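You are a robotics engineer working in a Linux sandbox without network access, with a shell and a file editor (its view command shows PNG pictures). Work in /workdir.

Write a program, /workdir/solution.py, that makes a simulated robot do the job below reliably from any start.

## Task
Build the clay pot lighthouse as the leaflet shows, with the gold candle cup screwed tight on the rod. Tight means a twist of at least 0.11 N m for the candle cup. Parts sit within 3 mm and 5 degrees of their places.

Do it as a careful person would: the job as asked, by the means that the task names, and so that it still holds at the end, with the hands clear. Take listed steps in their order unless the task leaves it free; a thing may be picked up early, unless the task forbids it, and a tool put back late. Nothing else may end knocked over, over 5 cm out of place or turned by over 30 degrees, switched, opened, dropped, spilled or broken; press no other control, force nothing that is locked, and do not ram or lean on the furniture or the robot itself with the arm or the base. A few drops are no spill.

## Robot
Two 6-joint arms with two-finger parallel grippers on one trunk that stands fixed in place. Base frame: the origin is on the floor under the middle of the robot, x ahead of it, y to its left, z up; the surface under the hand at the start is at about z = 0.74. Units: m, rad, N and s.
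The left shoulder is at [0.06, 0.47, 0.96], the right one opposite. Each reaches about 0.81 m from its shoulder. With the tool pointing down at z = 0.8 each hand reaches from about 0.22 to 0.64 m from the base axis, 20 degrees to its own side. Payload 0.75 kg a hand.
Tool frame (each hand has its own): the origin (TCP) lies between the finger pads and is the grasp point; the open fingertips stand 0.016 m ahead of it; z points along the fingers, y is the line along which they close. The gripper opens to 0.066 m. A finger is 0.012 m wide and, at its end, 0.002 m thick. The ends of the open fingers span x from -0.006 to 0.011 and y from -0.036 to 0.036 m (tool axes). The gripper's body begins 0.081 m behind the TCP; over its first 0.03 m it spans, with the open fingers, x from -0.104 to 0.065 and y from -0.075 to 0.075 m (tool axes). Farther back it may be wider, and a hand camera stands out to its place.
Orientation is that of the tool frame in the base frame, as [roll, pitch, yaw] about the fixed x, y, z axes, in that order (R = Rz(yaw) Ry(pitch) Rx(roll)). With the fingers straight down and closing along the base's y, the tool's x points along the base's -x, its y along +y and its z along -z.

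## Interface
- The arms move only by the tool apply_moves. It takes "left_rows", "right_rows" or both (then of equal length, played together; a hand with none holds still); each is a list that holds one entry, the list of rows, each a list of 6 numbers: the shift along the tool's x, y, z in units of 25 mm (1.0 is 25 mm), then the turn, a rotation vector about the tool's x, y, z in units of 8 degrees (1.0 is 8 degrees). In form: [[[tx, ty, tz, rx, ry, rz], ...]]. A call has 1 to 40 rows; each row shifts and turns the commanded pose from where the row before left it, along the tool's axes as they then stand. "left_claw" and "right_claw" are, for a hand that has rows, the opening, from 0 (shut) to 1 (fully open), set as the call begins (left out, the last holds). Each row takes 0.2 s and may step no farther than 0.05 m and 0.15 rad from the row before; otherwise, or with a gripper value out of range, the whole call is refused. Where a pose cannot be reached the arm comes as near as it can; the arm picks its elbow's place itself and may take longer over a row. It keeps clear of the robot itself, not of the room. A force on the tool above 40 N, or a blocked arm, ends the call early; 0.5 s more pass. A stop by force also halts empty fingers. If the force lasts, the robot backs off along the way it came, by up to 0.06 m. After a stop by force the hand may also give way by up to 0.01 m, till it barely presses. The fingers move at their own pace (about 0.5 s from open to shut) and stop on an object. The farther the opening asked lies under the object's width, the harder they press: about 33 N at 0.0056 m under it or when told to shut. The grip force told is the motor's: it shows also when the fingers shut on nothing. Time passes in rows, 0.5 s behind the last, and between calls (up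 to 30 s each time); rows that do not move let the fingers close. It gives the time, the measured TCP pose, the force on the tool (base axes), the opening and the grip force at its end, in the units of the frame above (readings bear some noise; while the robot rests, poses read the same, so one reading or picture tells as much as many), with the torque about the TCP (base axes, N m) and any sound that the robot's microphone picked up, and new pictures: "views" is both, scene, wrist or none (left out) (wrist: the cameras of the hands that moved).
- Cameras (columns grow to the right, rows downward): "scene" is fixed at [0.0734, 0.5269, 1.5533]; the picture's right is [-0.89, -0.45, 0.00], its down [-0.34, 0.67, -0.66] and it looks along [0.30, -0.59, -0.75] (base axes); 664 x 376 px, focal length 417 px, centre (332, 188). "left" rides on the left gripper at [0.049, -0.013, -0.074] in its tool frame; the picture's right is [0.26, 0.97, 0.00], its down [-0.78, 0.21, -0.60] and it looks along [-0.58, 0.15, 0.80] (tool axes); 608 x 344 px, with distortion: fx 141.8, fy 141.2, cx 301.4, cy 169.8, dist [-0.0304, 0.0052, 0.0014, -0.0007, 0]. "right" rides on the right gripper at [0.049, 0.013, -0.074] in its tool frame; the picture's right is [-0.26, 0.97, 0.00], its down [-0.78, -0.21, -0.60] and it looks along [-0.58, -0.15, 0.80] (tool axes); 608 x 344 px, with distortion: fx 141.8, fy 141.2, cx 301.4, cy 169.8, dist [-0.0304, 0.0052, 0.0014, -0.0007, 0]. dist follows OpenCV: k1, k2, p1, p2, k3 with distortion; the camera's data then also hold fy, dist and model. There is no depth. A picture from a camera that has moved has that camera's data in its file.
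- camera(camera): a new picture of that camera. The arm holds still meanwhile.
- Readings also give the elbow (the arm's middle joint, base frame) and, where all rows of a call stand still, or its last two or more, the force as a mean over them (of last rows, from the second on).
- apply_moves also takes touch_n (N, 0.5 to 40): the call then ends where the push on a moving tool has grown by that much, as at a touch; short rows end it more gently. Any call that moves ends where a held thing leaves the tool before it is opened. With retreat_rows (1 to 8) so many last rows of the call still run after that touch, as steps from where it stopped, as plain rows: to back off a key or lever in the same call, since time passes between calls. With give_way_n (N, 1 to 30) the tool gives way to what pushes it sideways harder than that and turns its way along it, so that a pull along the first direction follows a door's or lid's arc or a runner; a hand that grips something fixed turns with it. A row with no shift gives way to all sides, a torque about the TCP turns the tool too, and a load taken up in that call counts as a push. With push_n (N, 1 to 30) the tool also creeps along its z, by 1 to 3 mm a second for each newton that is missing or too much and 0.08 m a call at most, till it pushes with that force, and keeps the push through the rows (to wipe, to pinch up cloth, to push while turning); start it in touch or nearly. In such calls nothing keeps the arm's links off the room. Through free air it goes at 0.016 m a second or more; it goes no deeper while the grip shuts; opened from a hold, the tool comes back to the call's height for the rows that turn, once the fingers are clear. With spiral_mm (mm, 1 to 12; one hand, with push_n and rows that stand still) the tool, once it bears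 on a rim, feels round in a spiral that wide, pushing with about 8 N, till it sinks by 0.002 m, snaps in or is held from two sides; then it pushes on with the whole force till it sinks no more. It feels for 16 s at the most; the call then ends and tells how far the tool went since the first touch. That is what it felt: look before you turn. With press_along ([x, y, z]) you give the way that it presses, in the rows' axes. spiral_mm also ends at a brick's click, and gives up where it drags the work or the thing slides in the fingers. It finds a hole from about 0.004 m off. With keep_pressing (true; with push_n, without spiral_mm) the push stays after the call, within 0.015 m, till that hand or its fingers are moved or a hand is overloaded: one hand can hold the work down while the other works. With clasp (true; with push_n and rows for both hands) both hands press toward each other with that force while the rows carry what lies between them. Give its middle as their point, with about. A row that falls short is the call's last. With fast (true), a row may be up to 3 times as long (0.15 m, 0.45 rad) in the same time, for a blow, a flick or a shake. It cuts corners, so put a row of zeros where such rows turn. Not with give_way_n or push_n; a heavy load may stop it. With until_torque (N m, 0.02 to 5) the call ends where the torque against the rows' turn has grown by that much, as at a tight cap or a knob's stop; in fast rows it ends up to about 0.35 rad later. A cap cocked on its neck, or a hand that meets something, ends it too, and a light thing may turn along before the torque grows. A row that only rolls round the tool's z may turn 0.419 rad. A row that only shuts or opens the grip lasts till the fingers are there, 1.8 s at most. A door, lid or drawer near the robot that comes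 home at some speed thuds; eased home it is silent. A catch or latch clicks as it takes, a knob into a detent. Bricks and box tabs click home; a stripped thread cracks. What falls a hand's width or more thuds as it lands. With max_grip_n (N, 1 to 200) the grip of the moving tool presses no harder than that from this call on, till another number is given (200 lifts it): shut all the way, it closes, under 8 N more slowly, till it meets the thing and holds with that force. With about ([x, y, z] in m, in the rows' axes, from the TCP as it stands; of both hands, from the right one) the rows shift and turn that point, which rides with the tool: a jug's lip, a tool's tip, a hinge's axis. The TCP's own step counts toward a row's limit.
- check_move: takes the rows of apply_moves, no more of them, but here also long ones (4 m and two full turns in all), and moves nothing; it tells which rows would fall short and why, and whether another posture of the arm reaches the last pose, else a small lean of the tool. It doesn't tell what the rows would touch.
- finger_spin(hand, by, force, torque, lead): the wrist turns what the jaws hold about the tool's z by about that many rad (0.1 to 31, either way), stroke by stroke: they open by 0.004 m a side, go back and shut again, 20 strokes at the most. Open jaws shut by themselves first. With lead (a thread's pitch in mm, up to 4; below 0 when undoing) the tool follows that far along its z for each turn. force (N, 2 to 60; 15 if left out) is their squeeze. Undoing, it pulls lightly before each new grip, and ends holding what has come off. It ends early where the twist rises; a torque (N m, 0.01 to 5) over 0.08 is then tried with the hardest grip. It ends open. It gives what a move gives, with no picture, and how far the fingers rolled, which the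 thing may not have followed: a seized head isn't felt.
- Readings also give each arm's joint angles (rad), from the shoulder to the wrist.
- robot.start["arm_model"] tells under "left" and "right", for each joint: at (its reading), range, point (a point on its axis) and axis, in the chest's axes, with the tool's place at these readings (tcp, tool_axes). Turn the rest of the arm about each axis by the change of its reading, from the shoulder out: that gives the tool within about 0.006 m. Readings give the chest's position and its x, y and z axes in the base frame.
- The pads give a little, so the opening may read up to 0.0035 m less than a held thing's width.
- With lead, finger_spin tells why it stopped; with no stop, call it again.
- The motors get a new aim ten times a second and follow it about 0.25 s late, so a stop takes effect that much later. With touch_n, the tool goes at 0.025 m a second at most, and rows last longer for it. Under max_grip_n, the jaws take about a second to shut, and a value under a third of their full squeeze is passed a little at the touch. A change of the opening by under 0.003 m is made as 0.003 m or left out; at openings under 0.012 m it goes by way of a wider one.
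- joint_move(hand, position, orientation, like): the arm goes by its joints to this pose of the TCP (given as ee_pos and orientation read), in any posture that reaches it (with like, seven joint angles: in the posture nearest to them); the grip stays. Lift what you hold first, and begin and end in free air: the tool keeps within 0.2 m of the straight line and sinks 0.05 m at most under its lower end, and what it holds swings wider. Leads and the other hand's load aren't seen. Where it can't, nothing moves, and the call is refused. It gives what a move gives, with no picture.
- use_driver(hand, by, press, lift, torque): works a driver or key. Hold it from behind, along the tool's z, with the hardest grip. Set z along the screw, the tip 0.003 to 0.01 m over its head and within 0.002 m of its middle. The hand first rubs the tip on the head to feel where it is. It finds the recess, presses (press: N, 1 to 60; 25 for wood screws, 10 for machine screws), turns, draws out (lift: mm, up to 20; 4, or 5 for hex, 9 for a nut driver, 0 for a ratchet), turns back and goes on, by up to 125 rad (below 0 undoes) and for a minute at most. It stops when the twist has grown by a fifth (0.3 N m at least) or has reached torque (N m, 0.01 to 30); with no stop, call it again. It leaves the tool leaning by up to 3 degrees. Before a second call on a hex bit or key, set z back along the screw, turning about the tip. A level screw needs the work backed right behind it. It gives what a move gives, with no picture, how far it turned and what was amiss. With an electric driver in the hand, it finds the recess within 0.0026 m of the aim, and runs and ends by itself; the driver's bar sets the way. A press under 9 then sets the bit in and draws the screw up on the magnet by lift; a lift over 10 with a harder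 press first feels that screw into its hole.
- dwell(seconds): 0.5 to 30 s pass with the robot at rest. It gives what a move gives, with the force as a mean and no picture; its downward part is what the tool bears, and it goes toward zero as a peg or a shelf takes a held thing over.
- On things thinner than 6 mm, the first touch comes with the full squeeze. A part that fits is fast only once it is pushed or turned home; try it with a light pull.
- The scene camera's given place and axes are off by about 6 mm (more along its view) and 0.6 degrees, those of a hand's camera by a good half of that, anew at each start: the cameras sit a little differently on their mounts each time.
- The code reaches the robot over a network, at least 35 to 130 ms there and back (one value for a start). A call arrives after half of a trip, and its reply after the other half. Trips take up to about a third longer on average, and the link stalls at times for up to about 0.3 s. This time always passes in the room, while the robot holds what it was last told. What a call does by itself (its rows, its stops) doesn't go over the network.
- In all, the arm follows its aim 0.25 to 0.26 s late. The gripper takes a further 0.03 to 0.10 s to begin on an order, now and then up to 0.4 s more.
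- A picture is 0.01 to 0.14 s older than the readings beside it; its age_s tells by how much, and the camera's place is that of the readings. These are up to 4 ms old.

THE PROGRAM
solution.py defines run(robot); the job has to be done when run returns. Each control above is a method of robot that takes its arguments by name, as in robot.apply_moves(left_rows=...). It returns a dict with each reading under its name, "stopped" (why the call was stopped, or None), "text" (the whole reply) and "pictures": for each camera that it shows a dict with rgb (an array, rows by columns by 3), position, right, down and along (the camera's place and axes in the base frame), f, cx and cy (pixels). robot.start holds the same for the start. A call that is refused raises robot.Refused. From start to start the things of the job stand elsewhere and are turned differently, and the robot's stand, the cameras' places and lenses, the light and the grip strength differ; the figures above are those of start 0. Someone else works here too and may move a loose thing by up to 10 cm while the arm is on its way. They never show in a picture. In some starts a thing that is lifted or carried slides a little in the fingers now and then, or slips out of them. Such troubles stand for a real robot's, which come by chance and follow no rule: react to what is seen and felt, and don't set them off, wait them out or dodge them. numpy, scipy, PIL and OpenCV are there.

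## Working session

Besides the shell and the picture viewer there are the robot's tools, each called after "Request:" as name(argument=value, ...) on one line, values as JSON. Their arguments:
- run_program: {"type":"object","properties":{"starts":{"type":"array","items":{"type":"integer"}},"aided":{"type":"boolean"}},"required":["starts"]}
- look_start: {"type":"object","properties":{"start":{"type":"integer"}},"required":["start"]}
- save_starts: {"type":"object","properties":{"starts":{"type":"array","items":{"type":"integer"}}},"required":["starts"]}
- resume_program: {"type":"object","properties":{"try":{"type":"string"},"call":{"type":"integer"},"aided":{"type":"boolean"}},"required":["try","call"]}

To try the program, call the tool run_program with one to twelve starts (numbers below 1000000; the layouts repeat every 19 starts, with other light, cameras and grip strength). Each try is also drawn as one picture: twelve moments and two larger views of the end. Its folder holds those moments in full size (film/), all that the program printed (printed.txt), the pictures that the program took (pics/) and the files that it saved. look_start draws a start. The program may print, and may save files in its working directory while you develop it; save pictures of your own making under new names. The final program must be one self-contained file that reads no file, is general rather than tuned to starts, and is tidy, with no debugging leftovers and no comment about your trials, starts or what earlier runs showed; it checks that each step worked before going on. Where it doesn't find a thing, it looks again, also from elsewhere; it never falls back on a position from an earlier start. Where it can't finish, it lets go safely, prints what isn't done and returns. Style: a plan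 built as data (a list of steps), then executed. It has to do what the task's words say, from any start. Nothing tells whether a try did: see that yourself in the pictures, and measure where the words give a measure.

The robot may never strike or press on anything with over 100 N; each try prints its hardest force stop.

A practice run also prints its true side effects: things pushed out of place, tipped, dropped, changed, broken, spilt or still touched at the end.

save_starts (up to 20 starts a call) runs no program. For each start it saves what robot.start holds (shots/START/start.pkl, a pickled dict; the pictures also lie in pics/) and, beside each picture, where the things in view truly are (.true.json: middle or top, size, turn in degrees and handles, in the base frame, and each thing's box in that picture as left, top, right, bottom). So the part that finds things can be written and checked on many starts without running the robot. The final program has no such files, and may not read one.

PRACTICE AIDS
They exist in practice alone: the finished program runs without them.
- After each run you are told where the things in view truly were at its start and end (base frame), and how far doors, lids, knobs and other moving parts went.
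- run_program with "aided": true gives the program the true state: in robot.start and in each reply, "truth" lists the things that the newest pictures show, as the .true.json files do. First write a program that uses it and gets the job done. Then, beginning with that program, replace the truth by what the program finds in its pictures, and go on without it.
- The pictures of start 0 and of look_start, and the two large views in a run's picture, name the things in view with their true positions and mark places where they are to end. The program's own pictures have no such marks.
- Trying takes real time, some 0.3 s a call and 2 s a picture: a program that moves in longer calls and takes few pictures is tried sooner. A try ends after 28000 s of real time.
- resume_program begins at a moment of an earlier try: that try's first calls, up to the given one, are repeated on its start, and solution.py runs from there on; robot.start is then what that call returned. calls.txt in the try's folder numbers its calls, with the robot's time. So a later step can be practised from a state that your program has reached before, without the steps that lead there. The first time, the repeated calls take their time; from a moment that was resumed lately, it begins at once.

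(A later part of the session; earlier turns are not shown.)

```bash
cd /workdir; cat src/a_geom.py src/b_parts.py src/c_arm.py
```

```text
"""Builds the clay pot lighthouse with two arms and their hand cameras."""
import contextlib
import itertools
from collections import Counter
from dataclasses import dataclass

import cv2
import numpy as np
from scipy.sparse.csgraph import dijkstra
from scipy.spatial.distance import cdist
from scipy.spatial.transform import Rotation

MM = 1e-3
DEG = np.pi / 180
UP = np.array([0.0, 0.0, 1.0])


# ---------------------------------------------------------------- geometry

def unit(v):
    return v / np.maximum(np.linalg.norm(v, axis=-1, keepdims=True), 1e-12)


def length(v):
    return float(np.linalg.norm(v))


def distances(points, p):
    """How far points lie from another as seen from above."""
    return np.linalg.norm((points - p)[..., :2], axis=-1)


def rot(w):
    return cv2.Rodrigues(np.asarray(w, float))[0]


def rotvec(R):
    return Rotation.from_matrix(R).as_rotvec()


def rot_y(a):
    c, s = np.cos(a), np.sin(a)
    return np.array([[c, 0, s], [0, 1, 0], [-s, 0, c]])


def rot_z(a):
    c, s = np.cos(a), np.sin(a)
    return np.array([[c, -s, 0], [s, c, 0], [0, 0, 1]])


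def skew(v):
    return np.array([[0, -v[2], v[1]], [v[2], 0, -v[0]], [-v[1], v[0], 0]])


def angle(a, b):
    return float(np.arccos(np.clip(unit(a) @ unit(b), -1, 1)))


def swing(a, b):
    """The shortest rotation that turns direction a into direction b."""
    return rot(unit(np.cross(a, b)) * angle(a, b))


def across(axis):
    """Two unit vectors square to the axis and to each other."""
    u = unit(np.cross(axis, [0, 1.0, 0] if abs(axis[1]) < 0.9 else [1.0, 0, 0]))
    return u, np.cross(axis, u)


def heading(azimuth):
    return np.array([np.cos(azimuth), np.sin(azimuth), 0.0])


def tool_axes(azimuth, lean):
    """Tool pointing down, leaning ahead along the azimuth, its camera trailing."""
    return rot_z(azimuth) @ rot_y(-lean) @ np.diag([-1.0, 1.0, -1.0])


@dataclass
class Pose:
    p: np.ndarray
    R: np.ndarray

    def __call__(self, points):
        return np.asarray(points) @ self.R.T + self.p

    def __matmul__(self, other):
        return Pose(self(other.p), self.R @ other.R)

    def inverse(self):
        return Pose(-self.R.T @ self.p, self.R.T)

    def shifted(self, d):
        return Pose(self.p + d, self.R)

    def nudged(self, twist):
        return Pose(self.p + twist[:3], rot(twist[3:6]) @ self.R)

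    def to(self, other):
        """The twist that leads from this pose to the other."""
        return np.r_[other.p - self.p, rotvec(other.R @ self.R.T)]

    @property
    def axis(self):
        return self.R[:, 2]


def upright(p, axis=UP):
    return Pose(np.array(p, float), swing(UP, axis) if axis @ UP > -0.999 else rot_y(np.pi))


def carry_over(lever):
    """Turns a twist about one point into the same twist about a point that lever away."""
    return np.block([[np.eye(3), -skew(lever)], [np.zeros((3, 3)), np.eye(3)]])


# ---------------------------------------------------------------- the parts

def circles(rings, count):
    return np.array([r * heading(a) + z * UP for r, z in rings for a in np.arange(count) * 2 * np.pi / count])


class Shape:
    """A solid of revolution, given by its profile (radius, height) in mm. Its plain corners
    show no edge; its posts (radius, from, to) are cylinders that enclose it."""

    def __init__(self, paint, profile, plain=(), posts=None):
        self.paint = paint
        self.profile = np.array(profile, float) * MM
        self.radius, self.height = self.profile.max(0)
        self.posts = np.array(posts) * MM if posts else [(self.radius, 0, self.height)]
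        self.hull = circles([(radius, z) for radius, *ends in self.posts for z in ends], 12)
        self.rings = [i for i, (r, _) in enumerate(profile)
                      if r > 0 and i not in plain and profile.index(profile[i]) == i]
        # The corners of the convex body without a thin rod, and the tilts at which it can lie on a side.
        solid = np.array([point for point in profile if point[0] > 3.2], np.float32)
        corners = cv2.convexHull(solid)[:, 0] * MM
        self.body = circles(corners, 20)
        self.side_tilts = [np.arctan2(dz, dr) for dr, dz in np.roll(corners, -1, 0) - corners if dz > 6 * MM]

    def hides(self, pose, points, eye, skin=0.4 * MM):
        """Which of the lines from the points to the eye run through the surface."""
        far = np.linalg.norm(eye - points, axis=1)[:, None]
        way, start = (eye - points) / far, points - pose.p
        z, dz = (start @ pose.axis)[:, None], (way @ pose.axis)[:, None]
        ss = (start * start).sum(1)[:, None] - z * z
        sw = (start * way).sum(1)[:, None] - z * dz
        ww = 1 - dz * dz
        (r0, z0), (r1, z1) = self.profile[:-1].T, self.profile[1:].T
        flat = abs(z1 - z0) < 1e-5
        t = (z0[flat] - z) / np.where(abs(dz) < 1e-9, 1e-9, dz)
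        rr = ss + 2 * t * sw + t * t * ww
        hit = ((t > skin) & (t < far) & ((rr - r0[flat] ** 2) * (rr - r1[flat] ** 2) < 0)).any(1)
        r0, z0, r1, z1 = r0[~flat], z0[~flat], r1[~flat], z1[~flat]
        slope = (r1 - r0) / (z1 - z0)
        r = r0 + slope * (z - z0)
        a, b, c = ww - (slope * dz) ** 2, sw - r * slope * dz, ss - r * r
        a = np.where(abs(a) < 1e-9, 1e-9, a)
        disc = b * b - a * c
        for sign in (-1, 1):
            t = (sign * np.sqrt(np.maximum(disc, 0)) - b) / a
            h = z + t * dz
            hit |= ((disc > 1e-9 * abs(a)) & (t > skin) & (t < far) & ((h - z0) * (h - z1) < 0)).any(1)
        return hit

    def outline(self, pose, eye, step):
        """Points and tangents of the rings and side lines that show from the eye,
        and for each the side on which it borders the background (0: on neither)."""
        axis, e = pose.axis, eye - pose.p
        ez = e @ axis
        off = max(length(e - ez * axis), 1e-6)
        u = unit(e - ez * axis) if off > 1e-5 else across(axis)[0]
        v = np.cross(axis, u)
        points, tangents = [], []
        for r, z in self.profile[self.rings]:
            n = int(np.clip(2 * np.pi * r / step, 8, 140))
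            a = (np.arange(n)[:, None] + 0.5) * 2 * np.pi / n
            points.append(pose.p + z * axis + r * (np.cos(a) * u + np.sin(a) * v))
            tangents.append(np.cos(a) * v - np.sin(a) * u)
        for (r0, z0), (r1, z1) in zip(self.profile[:-1], self.profile[1:]):
            if z1 - z0 < 1.5 * MM:
                continue
            slope = (r1 - r0) / (z1 - z0)
            c = (r0 + slope * (ez - z0)) / off
            if abs(c) < 0.98:
                n = int(np.clip((z1 - z0) * off / length(e) / step, 1, 50))
                t = (np.arange(n)[:, None] + 0.5) / n
                for sign in (1, -1):
                    out = c * u + sign * np.sqrt(1 - c * c) * v
                    points.append(pose.p + (z0 + t * (z1 - z0)) * axis + (r0 + t * (r1 - r0)) * out)
                    tangents.append(np.tile(unit(axis + slope * out), (n, 1)))
        points, tangents = np.vstack(points), np.vstack(tangents)
        shown = ~self.hides(pose, points, eye)
        points, tangents = points[shown], tangents[shown]
        ray = unit(points - eye)
        side = unit(np.cross(ray, tangents)) * 0.2 * step
        behind = points + 0.2 * ray
        covered = self.hides(pose, np.vstack([behind + side, behind - side]), eye).reshape(2, -1)
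        return points, tangents, covered[1].astype(int) - covered[0].astype(int)


def pot(paint, foot, collar, shoulder, top, height):
    return Shape(paint, [(0, 0), (foot, 0), (collar, 11.3), (shoulder, 11.3), (top, height), (4, height),
                         (4, height - 3), (0, height - 3)], plain=(3, 6))


SHAPES = {
    "base": Shape("white", [(0, 0), (59.3, 0), (57.4, 19), (2.95, 19), (2.95, 161.7), (0, 161.7)], plain=(3,),
                  posts=[(60, 0, 20), (6, 20, 162)]),
    "red": pot("red", 32.4, 32.8, 31.4, 22.7, 56.1),
    "white": pot("white", 28.8, 29.4, 26.7, 19.3, 48),
    "blue": pot("blue", 25.5, 25.9, 23.3, 16, 40.2),
    "saucer": Shape("dark", [(3.5, 0), (29.9, 0), (29.9, 11.7), (28, 11.7), (28, 3), (3.5, 3), (3.5, 0)],
                    plain=(0, 3, 4)),
    "cup": Shape("yellow", [(0, 0), (12, 0), (12, 13), (21.45, 13), (21.45, 23.3), (20.1, 23.3), (20.1, 16.5), (0, 16.5)],
                 plain=(2, 5, 6)),
    "candle": Shape("white", [(0, 0), (18.7, 0), (18.7, 16.8), (2, 16.8), (4, 21.5), (3, 27), (0, 33)],
                    plain=(3, 4, 5), posts=[(19, 0, 17), (4, 17, 33)]),
    "tube": Shape("yellow", [(23.4, 0), (25.45, 0), (25.45, 61.2), (23.4, 61.2), (23.4, 0)], plain=(0, 3)),
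    "roof": Shape("dark", [(0, 0), (20, 0), (20, 9.8), (30.2, 9.8), (4.2, 26.2), (8.5, 28.2), (8.5, 38.2), (4.5, 42),
                           (0, 42)], plain=(2, 4, 7), posts=[(30, 0, 14), (20, 14, 21), (9, 21, 42)]),
}


# ---------------------------------------------------------------- the arms

ELBOW_OFFSET, UPPER_ARM, FOREARM, HAND = 0.0596, 0.3, 0.3, 0.2
JOINT_LOW = np.array([-3.0, -1.7, 0.36, -1.6, 0.28, -2.95])
JOINT_HIGH = np.array([3.0, 1.18, 2.95, 1.6, 2.12, 2.95])
JOINT_PACE = np.array([1.5, 1.5, 1.2, 1, 1, 0.8])
FULL_OPENING = 0.066
FINGERTIPS = np.array([2.5, 0, 16]) * MM
# How far the arm may differ from its readings: joint zeros, place and tilt of the
# shoulder, place and tilt of the tool, sag of shoulder, elbow and wrist.
FLAW_SIGMA = np.array([0.02, 0.015, 0.02, 0.05, 0.035, 0.04, 0.004, 0.004, 0.003, 0.006, 0.006,
                       0.001, 0.001, 0.001, 0.004, 0.004, 0.01, 0.01, 0.01])
# Straight edges of a finger: (x, outward from the pad, z) of both ends, in the tool's frame.
FINGER_EDGES = np.array([[(-1.61, 0.14, 15), (-23.91, 6.19, -48)], [(-1.5, 0, 16.17), (7.5, 0, 16.6)],
                         [(8.76, 2.88, 15), (16.52, 18.05, -22)]]) * MM
FINGER_HULLS = [np.array(h) * MM for h in (
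    [(-2, 0, 16.5), (8.5, 0, 16.5), (-2, 2.5, 16.5), (8.5, 2.5, 16.5),
     (-27, 6, -56), (26, 6, -56), (-27, 32, -56), (24, 32, -56)],
    [(-27, 6, -52), (-27, 34, -52), (24, 5, -38), (24, 28, -38), (34, 6, -52), (34, 32, -52),
     (34, 6, -60), (34, 34, -60), (-27, 6, -81), (-27, 36, -81), (24, 6, -81), (24, 36, -81)])]
HAND_HULLS = [np.array(list(itertools.product(*box))) * MM for box in (
    [(-104, 65), (-75, 75), (-81, -125)], [(-40, 60), (-40, 40), (-125, -240)])]


class Halt(Exception):
    """A step cannot go on as it is."""


def read_pose(reply, name):
    return Pose(np.array(reply[name + "_ee_pos"], float),
                Rotation.from_euler("xyz", reply[name + "_orientation"]).as_matrix())


def joint_line(start, end, step):
    n = int(np.max(abs(end - start) * JOINT_PACE) / step) + 1
    return [start + (end - start) * (k + 1) / n for k in range(n)]


class Arm:
    """Kinematics of one arm, as read and as calibrated, and what it was last told."""

    def __init__(self, name, start):
        self.name = name
        self.sign = 1 if name == "right" else -1
        self.shoulder = np.array(start["chest position"]) + start["arm_model"][name]["point"][1]
        self.flaws = np.zeros(len(FLAW_SIGMA))
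        self.aim, self.adrift = read_pose(start, name), False
        self.slack = self.burden = 0.0
        self.take(start)
        self.mount = self.aim.inverse() @ camera_pose(start["pictures"][name])

    def take(self, reply):
        self.q = self.inverse(read_pose(reply, self.name))
        self.joints = list(reply[self.name + "_joint angles"])
        self.width = reply[self.name + "_width"]
        self.twist = reply[self.name + "_moment"][2]

    def command(self):
        return self.inverse(self.aim)

    def lag(self, q, way):
        """By how much each joint trails its command while it goes that way (0: while it is relaxed).
        The shoulder's slack is this arm's own share, its burden what a heavy load adds when raised."""
        upper, fore, hand = np.sin([q[1] + 0.2, q[1] + q[2], q[1] + q[2] + q[4]])
        reach = (upper + fore) / 2 + hand / 6
        shoulder = 0.025 - 0.049 * reach + self.slack + self.burden * (0.7 - 0.3 * way[1])
        droop = np.array([0, shoulder, 0, 0, -0.02 * hand, 0])
        friction = np.array([0.003, 0.013 + 0.009 * reach, 0.011, 0.004, 0.005, 0.004])
        return droop + way * friction

    def chain(self, q):
        """Elbow, wrist and tool as the motors tell them."""
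        R = rot_z(self.sign * q[0]) @ rot_y(q[1])
        elbow = self.shoulder + R @ [ELBOW_OFFSET, 0, UPPER_ARM]
        R = R @ rot_y(q[2])
        wrist = elbow + FOREARM * R[:, 2]
        R = R @ rot_z(self.sign * q[3]) @ rot_y(q[4]) @ rot_z(self.sign * q[5])
        return elbow, wrist, Pose(wrist + HAND * R[:, 2], R)

    def forward(self, q):
        return self.chain(q)[2]

    def inverse(self, pose):
        """Joint angles for a pose as read; beyond reach, those of the stretched arm."""
        w = pose.p - HAND * pose.axis - self.shoulder
        upper, kink = np.hypot(ELBOW_OFFSET, UPPER_ARM), np.arctan2(ELBOW_OFFSET, UPPER_ARM)
        bend = np.arccos(np.clip((w @ w - upper ** 2 - FOREARM ** 2) / (2 * upper * FOREARM), -1, 1))
        pan = np.arctan2(w[1], w[0])
        lift = (np.arctan2(np.hypot(w[0], w[1]), w[2]) - kink
                - np.arctan2(FOREARM * np.sin(bend), upper + FOREARM * np.cos(bend)))
        M = (rot_z(pan) @ rot_y(lift + bend + kink)).T @ pose.R
        return np.array([self.sign * pan, lift, bend + kink, self.sign * np.arctan2(M[1, 2], M[0, 2]),
                         np.arccos(np.clip(M[2, 2], -1, 1)), self.sign * np.arctan2(M[2, 1], -M[2, 0])])

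    def true_pose(self, q=None, flaws=None):
        """Where the tool is at these readings, by the calibration."""
        q = self.q if q is None else q
        f = self.flaws if flaws is None else flaws
        fore = q[1] + q[2]
        sag = f[16:19] * np.sin([q[1], fore, fore + q[4]])
        tool = self.forward(q + f[:6] + [0, sag[0], sag[1], 0, sag[2], 0])
        tilt = rot([f[9], f[10], 0])
        stand = Pose(self.shoulder + f[6:9] - tilt @ self.shoulder, tilt)
        return stand @ tool @ Pose(f[11:14], rot([f[14], f[15], 0]))

    def flange(self):
        """The tool's frame about whose z the wrist truly rolls."""
        return self.true_pose(flaws=np.r_[self.flaws[:11], np.zeros(5), self.flaws[16:]])

    def point_jacobian(self, point):
        """How the joints move a point of the room that rides with the hand."""
        local = self.true_pose().inverse()(point)
        return np.array([(self.true_pose(self.q + d)(local) - point) / 1e-5 for d in np.eye(6) * 1e-5]).T

    def flaw_jacobian(self, q=None):
        here = self.true_pose(q)
        return np.array([here.to(self.true_pose(q, self.flaws + d)) / 1e-5
                         for d in np.eye(len(self.flaws)) * 1e-5]).T

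    def solve(self, pose):
        """The readings at which the tool truly has this pose, or None."""
        plain = self.inverse(pose)
        if np.any((plain < JOINT_LOW - 0.16) | (plain > JOINT_HIGH + 0.16)):
            return None
        q = plain - self.flaws[:6]
        for _ in range(4):
            q = q + plain - self.inverse(self.true_pose(q))
        fits = np.all((q > JOINT_LOW) & (q < JOINT_HIGH))
        return q if fits and length(self.true_pose(q).p - pose.p) < 0.2 * MM else None

    def line(self, goal, step):
        """The readings along the tool's straight way to a pose, or None."""
        start = self.true_pose()
        twist = start.to(goal)
        n = int(max(length(twist[:3]) / step, length(twist[3:]) / (5 * step))) + 1
        path = [self.solve(start.nudged(twist * (k + 1) / n)) for k in range(n)]
        return None if any(q is None for q in path) else path

    def bearing(self, p):
        return float(np.arctan2(p[1] - self.shoulder[1], p[0] - self.shoulder[0]))

    def finger_hulls(self, width=None):
        half = [0, (self.width if width is None else width) / 2, 0]
        return [(hull + half) * [1, side, 1] for side in (1, -1) for hull in FINGER_HULLS]

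    def body_hulls(self):
        """Corners of boxes around the hand and the links, in the base frame."""
        elbow, wrist, _ = self.chain(self.q)
        cube = np.array(list(itertools.product((-0.04, 0.04), repeat=3)))
        links = [np.vstack([a + cube, b + cube]) for a, b in ((self.shoulder, elbow), (elbow, wrist))]
        return [self.true_pose()(hull) for hull in HAND_HULLS] + links
```

```bash
cd /workdir; cat src/d_view.py
```

```text
# ---------------------------------------------------------------- pictures

USUAL_SWELL = np.array([-0.28, 0, 0])


def camera_pose(picture):
    u, _, v = np.linalg.svd(np.array([picture["right"], picture["down"], picture["along"]], float).T)
    return Pose(np.array(picture["position"], float), u @ v)


def filled(mask):
    """A mask with its holes filled, such as the glare within a rim."""
    rims = cv2.findContours(mask.astype(np.uint8), cv2.RETR_EXTERNAL, cv2.CHAIN_APPROX_SIMPLE)[0]
    return cv2.drawContours(np.zeros(mask.shape, np.uint8), rims, -1, 1, cv2.FILLED) > 0


class View:
    """A picture with its lens, its camera's pose and a mask of what the hands cover."""

    def __init__(self, picture, pose=None):
        self.pose = camera_pose(picture) if pose is None else pose
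        self.raw = np.asarray(picture["rgb"], np.float32)
        self.image = cv2.GaussianBlur(255 * (self.raw / 255) ** 1.7, (0, 0), 0.6)
        self.focal = np.array([picture["f"], picture.get("fy", picture["f"])], float)
        self.centre = np.array([picture["cx"], picture["cy"]], float)
        self.dist = np.array(picture.get("dist", np.zeros(5)), float)
        self.mask = np.zeros(self.raw.shape[:2], np.uint8)
        colour = cv2.GaussianBlur(self.raw, (0, 0), 0.7) + 10
        self.level = colour[..., 1] - 10
        self.redness, self.blueness = np.log(colour[..., 0] / colour[..., 1]), np.log(colour[..., 2] / colour[..., 1])

    def painted(self, paint):
        """Masks of the pixels of one colour, from a lenient reading of it to a strict one."""
        red, blue, level = self.redness, self.blueness, self.level
        grey = (red > -0.17) & (red < 0.25) & (blue < 0.14)
        return {"red": lambda: [(red > t) & (blue > -0.45) for t in (0.3, 0.55)],
                "blue": lambda: [blue > t for t in (0.06, 0.18)],
                "yellow": lambda: [(blue < -t) & (red < 0.5) for t in (0.24, 0.34, 0.48, 0.75)]
                + [filled((blue < -t) & (red > -0.05)) for t in (0.13, 0.2)],
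                "white": lambda: [grey & (level > 130) & (blue > -t) for t in (0.24, 0.17, 0.12, 0.08, 0.04)],
                "dark": lambda: [grey & (blue > -0.25) & (level < t) for t in (190, 150, 115)],
                "green": lambda: [(red < -0.17) & (blue < 0.02)]}[paint]()

    def silhouette(self, points):
        """The mask of the convex body with these corners."""
        mask = np.zeros_like(self.mask)
        if self.depth(points).min() > 0.01:
            cv2.fillConvexPoly(mask, cv2.convexHull(np.round(self.project(points) * 8).astype(np.int32)), 1, shift=3)
        return mask

    def depth(self, points):
        return (points - self.pose.p) @ self.pose.axis

    def project(self, points):
        local = (points - self.pose.p) @ self.pose.R
        xy = local[..., :2] / np.maximum(local[..., 2:], 1e-4)
        xy /= np.maximum(np.linalg.norm(xy, axis=-1, keepdims=True) / 4, 1)
        x, y = xy[..., 0], xy[..., 1]
        k1, k2, p1, p2, k3 = self.dist
        rr = x * x + y * y
        gain = 1 + rr * (k1 + rr * (k2 + rr * k3))
        return np.stack([x * gain + 2 * p1 * x * y + p2 * (rr + 2 * x * x),
                         y * gain + 2 * p2 * x * y + p1 * (rr + 2 * y * y)], -1) * self.focal + self.centre

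    def rays(self, pixels):
        lens = np.array([[self.focal[0], 0, self.centre[0]], [0, self.focal[1], self.centre[1]], [0, 0, 1]])
        xy = cv2.undistortPoints(np.asarray(pixels, float).reshape(-1, 1, 2), lens, self.dist)[:, 0]
        return unit(np.c_[xy, np.ones(len(xy))]) @ self.pose.R.T

    def pixel_size(self, point):
        """Metres that a pixel spans at a point."""
        return max(self.depth(point), 0.5 * length(point - self.pose.p)) / self.focal[0]

    def cover(self, corners, margin=2):
        """Masks the convex body with these corners."""
        pairs = np.array(list(itertools.combinations(corners, 2)))
        points = (pairs[:, :1] + np.linspace(0, 1, 9)[:, None] * (pairs[:, 1:] - pairs[:, :1])).reshape(-1, 3)
        points = points[self.depth(points) > 4 * MM]
        if len(points) > 2:
            hull = cv2.convexHull(np.round(self.project(points)).astype(np.int32))
            cv2.fillConvexPoly(self.mask, hull, 1)
            cv2.polylines(self.mask, [hull], True, 1, 2 * margin + 1)

    def clear(self, pixels):
        rows, cols = self.mask.shape
        x, y = pixels[..., 0], pixels[..., 1]
        inside = (x > 2) & (x < cols - 3) & (y > 2) & (y < rows - 3)
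        return inside & (self.mask[np.clip(y + 0.5, 0, rows - 1).astype(int),
                                   np.clip(x + 0.5, 0, cols - 1).astype(int)] == 0)

    def sample(self, pixels, image=None):
        grid = pixels.reshape(len(pixels), -1, 2).astype(np.float32)
        values = cv2.remap(self.image if image is None else image, grid, None, cv2.INTER_LINEAR,
                           borderMode=cv2.BORDER_REPLICATE)
        return values.reshape(*pixels.shape[:-1], -1)

    def edge_frames(self, points, tangents):
        """Pixels and normals of edge points, and how far a shift of each moves it along its normal."""
        steps = np.concatenate([tangents[None], np.tile(np.eye(3)[:, None], (1, len(points), 1))]) * 1e-5
        pixels = self.project(points)
        moved = (self.project(points + steps) - pixels) / 1e-5
        normals = unit(moved[0])[:, ::-1] * [-1, 1]
        return pixels, normals, (moved[1:] * normals).sum(2).T

    def edges_near(self, pixels, normals, reach):
        """Offsets and contrasts of the edges that cross each normal within reach pixels."""
        s = np.arange(-reach - 1, reach + 1.01, 0.5)
        along = normals[:, ::-1] * [1, -1]
        grid = (pixels[:, None, None] + s[:, None, None] * normals[:, None, None]
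                + np.array([-1.3, 0, 1.3])[:, None] * along[:, None, None])
        colour = self.sample(grid).mean(2)
        change = colour[:, 2:] - colour[:, :-2]
        g = np.linalg.norm(change - 0.5 * change.mean(2, keepdims=True), axis=2)
        before, mid, after = g[:, :-2], g[:, 1:-1], g[:, 2:]
        offsets = s[2:-2] + 0.25 * (before - after) / np.minimum(before - 2 * mid + after, -1e-6)
        peak = (mid >= before) & (mid > after)
        return np.where(peak, offsets, 0), np.where(peak, mid, 0)


def align(rows, offsets, contrast, weight, info, pull, widths):
    """Fits linear rows to the edges found, under a Gaussian prior, narrowing the tolerance.
    Gives the step, and each row's matched offset and share."""
    x = np.zeros(rows.shape[1])
    strength = contrast ** 2 / (contrast ** 2 + 6.0 ** 2) * np.sqrt(contrast / (contrast.max(1, keepdims=True) + 1e-6))
    for width in widths:
        odds = strength * np.exp(-0.5 * ((offsets - (rows @ x)[:, None]) / width) ** 2)
        total = odds.sum(1) + 1e-9
        target = (odds * offsets).sum(1) / total
        share = total / (total + 0.12)
        w = weight * share / max(width, 0.5) ** 2
        x = np.linalg.solve(rows.T @ (rows * w[:, None]) + info, rows.T @ (w * target) + pull)
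    return x, target, share


@dataclass
class Sighting:
    """What one picture tells about the pose of one thing; support is the share of its rim that
    met an edge, detail how closely all its lines did."""
    pose: Pose
    info: np.ndarray
    pull: np.ndarray
    support: float
    detail: float


def visible_outline(view, shape, pose, blockers, spacing=2.0):
    middle = pose([0, 0, shape.height / 2])
    points, tangents, side = shape.outline(pose, view.pose.p, spacing * view.pixel_size(middle))
    keep = view.clear(view.project(points)) & (view.depth(points) > 0.02)
    for other, other_pose in blockers:
        if keep.any():
            keep[keep] = ~other.hides(other_pose, points[keep], view.pose.p)
    return points[keep], tangents[keep], side[keep]


def fit_outline(view, shape, start, prior, cov, blockers, reaches=(5, 3, 2, 2)):
    """Lays a shape's outline on the picture's edges. The last three unknowns take up
    the blur's swelling and a common shift of the edges."""
    pose, extra = start, USUAL_SWELL
    info = np.zeros((9, 9))
    info[:6, :6], info[6:, 6:] = np.linalg.inv(cov), np.diag([0.15 ** -2, 0.1 ** -2, 0.1 ** -2])
    for reach in reaches:
        points, tangents, side = visible_outline(view, shape, pose, blockers)
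        if np.count_nonzero(side) < 10:
            return None
        pixels, normals, gain = view.edge_frames(points, tangents)
        offsets, contrast = view.edges_near(pixels, normals, reach)
        rows = np.c_[gain, np.cross(points - pose.p, gain), side, normals]
        offsets = offsets - (rows[:, 6:] @ extra)[:, None]
        weight = np.where(side == 0, 0.4, 1.0)
        widths = np.geomspace(reach / 2, max(reach / 5, 0.5), 4)
        x, target, share = align(rows, offsets, contrast, weight, info,
                                 info @ np.r_[pose.to(prior), USUAL_SWELL - extra], widths)
        pose, extra = pose.nudged(x), extra + x[6:]
    error = target - rows @ x
    w = weight * share / 0.5 ** 2
    H, g = rows.T @ (rows * w[:, None]), rows.T @ (w * error)
    H[6:, 6:] += info[6:, 6:]
    g[6:] += info[6:, 6:] @ (USUAL_SWELL - extra)
    drop = H[:6, 6:] @ np.linalg.inv(H[6:, 6:])
    met = (share > 0.6) & (abs(error) < 0.8)
    return Sighting(pose, H[:6, :6] - drop @ H[6:, :6], g[:6] - drop @ g[6:], met[side != 0].mean(),
                    np.mean(share * np.exp(-2 * error ** 2)))


def best_shift(view, shape, pose, cov, blockers):
    """Slides the outline over the picture, as far as the pose is in doubt, to where it meets most edges."""
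    points, tangents, side = visible_outline(view, shape, pose, blockers, 3.0)
    if np.count_nonzero(side) < 8:
        return pose
    middle = points.mean(0)
    axes = np.array(across(unit(middle - view.pose.p)))
    lateral = axes @ carry_over(middle - pose.p)[:3]
    spread = lateral @ cov @ lateral.T
    size = view.pixel_size(middle)
    span = min(3 * np.sqrt(np.linalg.eigvalsh(spread)[1]), 24 * size)
    if span < 2.5 * size:
        return pose
    ticks = np.linspace(-span, span, 2 * int(span / size / 1.5) + 3)
    grid = np.stack(np.meshgrid(ticks, ticks), -1).reshape(-1, 2)
    _, normals, _ = view.edge_frames(points, tangents)
    pixels = view.project(points + (grid @ axes)[:, None])
    along = normals[:, ::-1] * [1, -1]
    cross, parallel = (np.linalg.norm(view.sample(pixels + 1.5 * d) - view.sample(pixels - 1.5 * d), axis=2)
                       for d in (normals, along))
    score = np.where(view.clear(pixels), (cross - parallel) / (cross + parallel + 20), 0.15)
    score = np.average(score, axis=1, weights=np.where(side == 0, 0.4, 1.0))
    doubt = ((grid @ np.linalg.inv(spread)) * grid).sum(1)
    return pose.shifted(grid[np.argmax(score - 0.008 * doubt)] @ axes)


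def calibrate_mount(arm, pictures):
    """Finds the camera's true place on the hand from the edges of the open fingers."""
    share = [(i, (k + 0.5) / n) for i, n in enumerate((24, 4, 16)) for k in range(n)]
    one = np.array([FINGER_EDGES[i, 0] + t * (FINGER_EDGES[i, 1] - FINGER_EDGES[i, 0]) for i, t in share])
    ways = unit(np.array([FINGER_EDGES[i, 1] - FINGER_EDGES[i, 0] for i, _ in share]))
    mirror = np.array([1, -1, 1])
    one = one + [0, arm.width / 2, 0]
    points, tangents = np.vstack([one, one * mirror]), np.vstack([ways, ways * mirror])
    core = np.array([3 * MM, arm.width / 2 + 4 * MM, -10 * MM])
    cores = np.repeat([core, core * mirror], len(one), 0)
    weight = np.tile([3.0 if i == 1 else 1.0 for i, _ in share], 2)
    given = arm.mount
    views = [View(picture, given) for picture in pictures]
    for view in views:
        view.image = cv2.GaussianBlur(view.raw, (0, 0), 0.6)
    pixels, normals, _ = views[0].edge_frames(points, tangents)
    normals = normals * np.sign(((pixels - views[0].project(cores)) * normals).sum(1))[:, None]
    shifts = np.stack(np.meshgrid(*[np.arange(-12, 12.1, 1.2) * MM] * 3), -1).reshape(-1, 3)
    pixels = views[0].project(points - shifts[:, None])
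    score = 0
    for view in views:
        light = np.log(cv2.GaussianBlur(view.image.max(2), (0, 0), 1.0) + 20)
        step = view.sample(pixels + 1.5 * normals, light) - view.sample(pixels - 1.5 * normals, light)
        score = score + np.minimum(step[..., 0], 0.6) @ weight
    mount = given.shifted(shifts[np.argmax(score)])
    info = np.diag(np.repeat([0.004, 0.004], 3) ** -2.0)
    for reach in (4, 3, 2, 2):
        found = []
        for view in views:
            view.pose = mount
            pixels, normals, gain = view.edge_frames(points, tangents)
            found.append((-np.c_[gain, np.cross(points - mount.p, gain)], *view.edges_near(pixels, normals, reach)))
        rows, offsets, contrast = (np.vstack(column) for column in zip(*found))
        x, _, _ = align(rows, offsets, contrast, 2.0, info, info @ mount.to(given), np.geomspace(reach / 2, 0.5, 4))
        mount = mount.nudged(x)
    arm.mount = mount
```

```bash
cd /workdir; cat src/e_map.py; cat src/e_search.py | head -0
```

```text
# ---------------------------------------------------------------- what is where

TABLE_TOP, BOARD_TOP = 0.740, 0.749
BOARD_HALF = np.array([0.28, 0.26])
LEAFLET_FOOT, LEAFLET_HALF, LEAFLET_TOP = 0.078, 0.21, np.array([0.271, 0, 0.265])
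VIEW_SIGMA = np.array([0.4 * MM] * 3 + [0.1 * DEG] * 3)
# How far the flaws of an arm drift while its joints turn by one radian.
DRIFT_SIGMA = np.r_[0, 0, 0, np.full(3, 0.002), np.full(3, 0.7 * MM), np.zeros(10)]


def spread(shift, turn):
    return np.diag(np.r_[np.broadcast_to(shift, 3), np.broadcast_to(turn, 3)] ** 2.0)


def weaken(info, pull, error):
    """What is left of a measurement that may be off by any share of that error."""
    bearing = info @ error
    gain = bearing / (1 + error @ bearing)
    return info - np.outer(gain, bearing), pull - gain * (error @ pull)


@dataclass(eq=False)
class Thing:
    name: str
    slot: slice
    pose: Pose = None
    holder: Arm = None
    seat: float = None
    upset: bool = False
    missed: int = 0

    @property
    def built(self):
        return self.seat is not None

    @property
    def shape(self):
        return SHAPES[self.name]

    def where(self):
        return self.holder.true_pose() @ self.pose if self.holder else self.pose

    def point(self, height):
        return self.where()([0, 0, height])

    def middle(self):
        return self.point(self.shape.height / 2)


class World:
    """A Kalman filter over the flaws of both arms and the poses of all parts.
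    A held part's pose is kept in the frame of the hand that holds it."""

    def __init__(self, arms):
        self.arms = arms
        self.board = None
        n = len(FLAW_SIGMA)
        self.slots = {arm.name: slice(i * n, (i + 1) * n) for i, arm in enumerate(arms)}
        self.postures = {arm.name: arm.q for arm in arms}
        self.things = {name: Thing(name, slice(2 * n + 6 * i, 2 * n + 6 * i + 6)) for i, name in enumerate(SHAPES)}
        self.base = self.things["base"]
        self.size = 2 * n + 6 * len(SHAPES) + 6
        self.eye = slice(self.size - 6, self.size)
        self.cov = np.diag(np.r_[FLAW_SIGMA, FLAW_SIGMA, np.ones(self.size - 2 * n)] ** 2)
        for arm in arms:
            rows = np.zeros((3, self.size))
            typical = Pose(arm.shoulder + [0.33, 0.3 * arm.sign, -0.12], tool_axes(0, 0))
            rows[:, self.slots[arm.name]] = arm.flaw_jacobian(arm.inverse(typical))[:3]
            self.measure(rows, np.zeros(3), np.full(3, 7 * MM))

    def known(self):
        return [thing for thing in self.things.values() if thing.pose is not None]

    def tower(self):
        return [self.base] + [thing for thing in self.things.values() if thing.built]

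    def top(self):
        return max(thing.point(thing.shape.height)[2] for thing in self.tower())

    def on_tower(self, thing, pose):
        """Whether a thing at that pose lies on the base or hangs on what stands there."""
        body = pose(thing.shape.body)
        return (thing is not self.base and self.base.pose is not None and body[:, 2].min() > BOARD_TOP + 0.011
                and distances(body.mean(0), self.base.where().p) < 0.06)

    def forget(self, thing):
        for part in self.tower() if thing is self.base else [thing]:
            part.pose = part.holder = None
        thing.seat = None

    def held(self, arm):
        return [thing for thing in self.known() if thing.holder is arm]

    def other(self, arm):
        return self.arms[arm is self.arms[0]]

    def reset(self, slot, cov):
        self.cov[slot, :] = self.cov[:, slot] = 0
        self.cov[slot, slot] = cov

    def put(self, thing, pose, cov, holder=None):
        thing.pose = holder.true_pose().inverse() @ pose if holder else pose
        thing.holder, thing.seat, thing.missed = holder, None, 0
        self.reset(thing.slot, cov)

    def loosen(self, things, shift, turn=0.0):
        """Allows for the things having moved together, turning about the first."""
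        rows = np.zeros((self.size, 6))
        for thing in things:
            rows[thing.slot] = carry_over(thing.pose.p - things[0].pose.p)
        self.cov += rows @ spread(shift, turn) @ rows.T

    def unsettle(self, thing, turn):
        """Allows for a held thing having swung about the line along which the fingers close."""
        self.loosen([thing], 0.1 * MM, 0.2 * DEG)
        twist = carry_over(thing.pose.p - FINGERTIPS + 2 * MM * UP)[:, 4] * turn
        self.cov[thing.slot, thing.slot] += np.outer(twist, twist)

    def update(self, rows, info, pull, view=None):
        cross = self.cov @ rows.T
        blend = np.linalg.inv(np.eye(len(info)) + info @ rows @ cross)
        x = cross @ blend @ pull
        self.cov -= cross @ blend @ info @ cross.T
        self.cov = (self.cov + self.cov.T) / 2
        before = view.arm.true_pose() @ view.arm.mount if view else None
        for arm in self.arms:
            arm.flaws = arm.flaws + x[self.slots[arm.name]]
        for thing in self.known():
            thing.pose = thing.pose.nudged(x[thing.slot])
        if view:
            view.pose = view.pose.nudged(x[self.eye]).nudged(before.to(view.arm.true_pose() @ view.arm.mount))

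    def measure(self, rows, error, sigma):
        self.update(rows, np.diag(sigma ** -2.0), error / sigma ** 2)

    def rest(self, thing, height):
        """Tells the filter that a thing stands level at that height."""
        rows = np.zeros((3, self.size))
        rows[:, thing.slot] = np.eye(6)[2:5]
        error = np.r_[height - thing.pose.p[2], rotvec(swing(thing.pose.axis, UP))[:2]]
        self.measure(rows, error, np.array([0.3 * MM, 0.1 * DEG, 0.1 * DEG]))

    def tie(self, thing, height, play=1 * MM):
        """Tells the filter that a thing sits on the base's axis at that height, within its play."""
        thing.seat = height
        rows = np.zeros((5, self.size))
        rows[:, thing.slot] = np.eye(6)[:5]
        rows[:, self.base.slot] = -carry_over(height * UP)[:5]
        error = np.r_[self.base.point(height) - thing.pose.p, rotvec(swing(thing.pose.axis, self.base.pose.axis))[:2]]
        self.measure(rows, error, np.array([play, play, 0.6 * MM, 0.5 * DEG, 0.5 * DEG]))

    def ground(self, p):
        """The height of the surface under a point, how far it lies outside the board, and which way is out."""
        local = self.board.inverse()(p)[:2]
        i = np.argmax(abs(local) - BOARD_HALF)
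        beyond = abs(local[i]) - BOARD_HALF[i]
        return BOARD_TOP if beyond < 0 else TABLE_TOP, beyond, self.board.R[:, i] * np.sign(local[i])

    def on_edge(self, shape, p):
        return -0.015 < self.ground(p)[1] < shape.radius + 0.02

    def lay(self, thing, pose, doubt):
        """Enters a thing as lying about there. The base takes along what is built on it."""
        self.put(thing, pose, spread(doubt, 8 * DEG))
        if self.on_tower(thing, pose):
            return
        height, edge = self.ground(thing.middle())[0], self.on_edge(thing.shape, thing.middle())
        if not edge and angle(pose.axis, UP) < (8 if thing.upset else 20) * DEG:
            self.rest(thing, height)
        else:
            rows = np.zeros((1, self.size))
            rows[0, thing.slot][2] = 1
            error = (TABLE_TOP + 2 * MM if edge else height) - pose(thing.shape.body)[:, 2].min()
            self.measure(rows, np.array([error]), np.array([4 * MM]))
        for part in self.tower()[1:] if thing is self.base else []:
            part.pose = upright(thing.point(part.seat))
            self.reset(part.slot, spread(0.1, 8 * DEG))
            self.tie(part, part.seat)

    def open_view(self, picture, arm):
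        view = View(picture, arm.true_pose() @ arm.mount)
        view.arm = arm
        view.flaw_rows = {hand.name: hand.flaw_jacobian() for hand in self.arms}
        self.reset(self.eye, np.diag(VIEW_SIGMA ** 2))
        for hand in self.arms:
            slot, turned = self.slots[hand.name], length((hand.q - self.postures[hand.name])[:5])
            self.cov[slot, slot] += np.diag(DRIFT_SIGMA ** 2 * turned)
            self.postures[hand.name] = hand.q
            tool = hand.true_pose()
            facing = unit(tool.inverse()(view.pose.p))[1] if self.held(hand) else 0
            for hull in hand.finger_hulls():
                behind_load = np.sign(hull[0, 1]) * facing < -0.35
                if not behind_load:
                    view.cover(tool(hull), 2 if hand is arm else 3)
            if hand is not arm:
                for hull in hand.body_hulls():
                    view.cover(hull)
        return view

    def relative_rows(self, view, thing):
        """How the state moves a thing against the view's camera."""
        rows = np.zeros((6, self.size))
        at = thing.where().p
        rows[:, thing.slot] = np.kron(np.eye(2), thing.holder.true_pose().R) if thing.holder else np.eye(6)
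        if thing.holder is view.arm:
            return rows
        rows[:, self.eye] = -carry_over(at - view.pose.p)
        for arm, sign in ((thing.holder, 1), (view.arm, -1)):
            if arm:
                rows[:, self.slots[arm.name]] = sign * carry_over(at - arm.true_pose().p) @ view.flaw_rows[arm.name]
        return rows

    def seen_pose(self, view, thing):
        if thing.holder is view.arm:
            return view.pose @ view.arm.mount.inverse() @ thing.pose
        return thing.where()

    def blockers(self, view, thing):
        way = unit(thing.middle() - view.pose.p)
        near = []
        for other in self.known():
            if other is not thing:
                room = sum(np.hypot(t.shape.radius, t.shape.height / 2) for t in (thing, other))
                if length(np.cross(other.middle() - view.pose.p, way)) < room:
                    near.append((other.shape, self.seen_pose(view, other)))
        return near

    def in_view(self, view, thing):
        """The share of a thing's rim that should show in a view."""
        way = thing.middle() - view.pose.p
        if angle(way, view.pose.axis) > 62 * DEG or length(way) > 0.3 + 7 * thing.shape.radius:
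            return 0
        pose = self.seen_pose(view, thing)
        whole = thing.shape.outline(pose, view.pose.p, 4 * view.pixel_size(thing.middle()))[2]
        shown = visible_outline(view, thing.shape, pose, self.blockers(view, thing), 4)[2]
        return np.count_nonzero(shown) / max(np.count_nonzero(whole), 1)

    def sight(self, view, thing, doubt=spread(0.4 * MM, 0.3 * DEG)):
        """Looks for a thing where it is expected. Gives the sighting, if enough of it shows."""
        pose = self.seen_pose(view, thing)
        rows = self.relative_rows(view, thing)
        cov = rows @ self.cov @ rows.T + doubt
        blockers = self.blockers(view, thing)
        start = best_shift(view, thing.shape, pose, cov, blockers)
        return fit_outline(view, thing.shape, start, pose, 2 * cov, blockers)

    def accept(self, view, thing, sighting):
        """Takes a sighting into the filter, unless it is poor or at odds with the rest."""
        if sighting is None or sighting.support < 0.6:
            return False
        rows = self.relative_rows(view, thing)
        expected = self.seen_pose(view, thing)
        found = Pose(sighting.pose.p, swing(expected.axis, sighting.pose.axis) @ expected.R)
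        pull = sighting.pull + sighting.info @ expected.to(found)
        cov = rows @ self.cov @ rows.T
        info, away = sighting.info, thing.middle() - view.pose.p
        # Edges are seen a little off, the same way each time. That falsifies a part's tilt, most of all when it
        # is seen along its axis, and its distance, which shows only in its size.
        for turn in across(expected.axis):
            pivot = np.linalg.solve(info[:3, :3] + np.eye(3) / (10 * MM) ** 2, -info[:3, 3:] @ turn)
            info, pull = weaken(info, pull, np.r_[pivot, turn] * (1.2 + 4 * (unit(away) @ expected.axis) ** 6) * DEG)
        for side in across(unit(away)):
            info, pull = weaken(info, pull, np.r_[side, 0, 0, 0] * 0.1 * view.pixel_size(thing.middle()))
        for doubt, limit in ((0.006, 25), (0.06, 15))[:1 if thing.holder else 2]:
            info, pull = weaken(info, pull, np.r_[away, 0, 0, 0] * doubt)
            step = np.linalg.solve(np.linalg.inv(cov) + info, pull)
            if step @ np.linalg.solve(cov, step) < limit:
                self.update(rows, info, pull, view)
                thing.missed = 0
                return True
        return False
```

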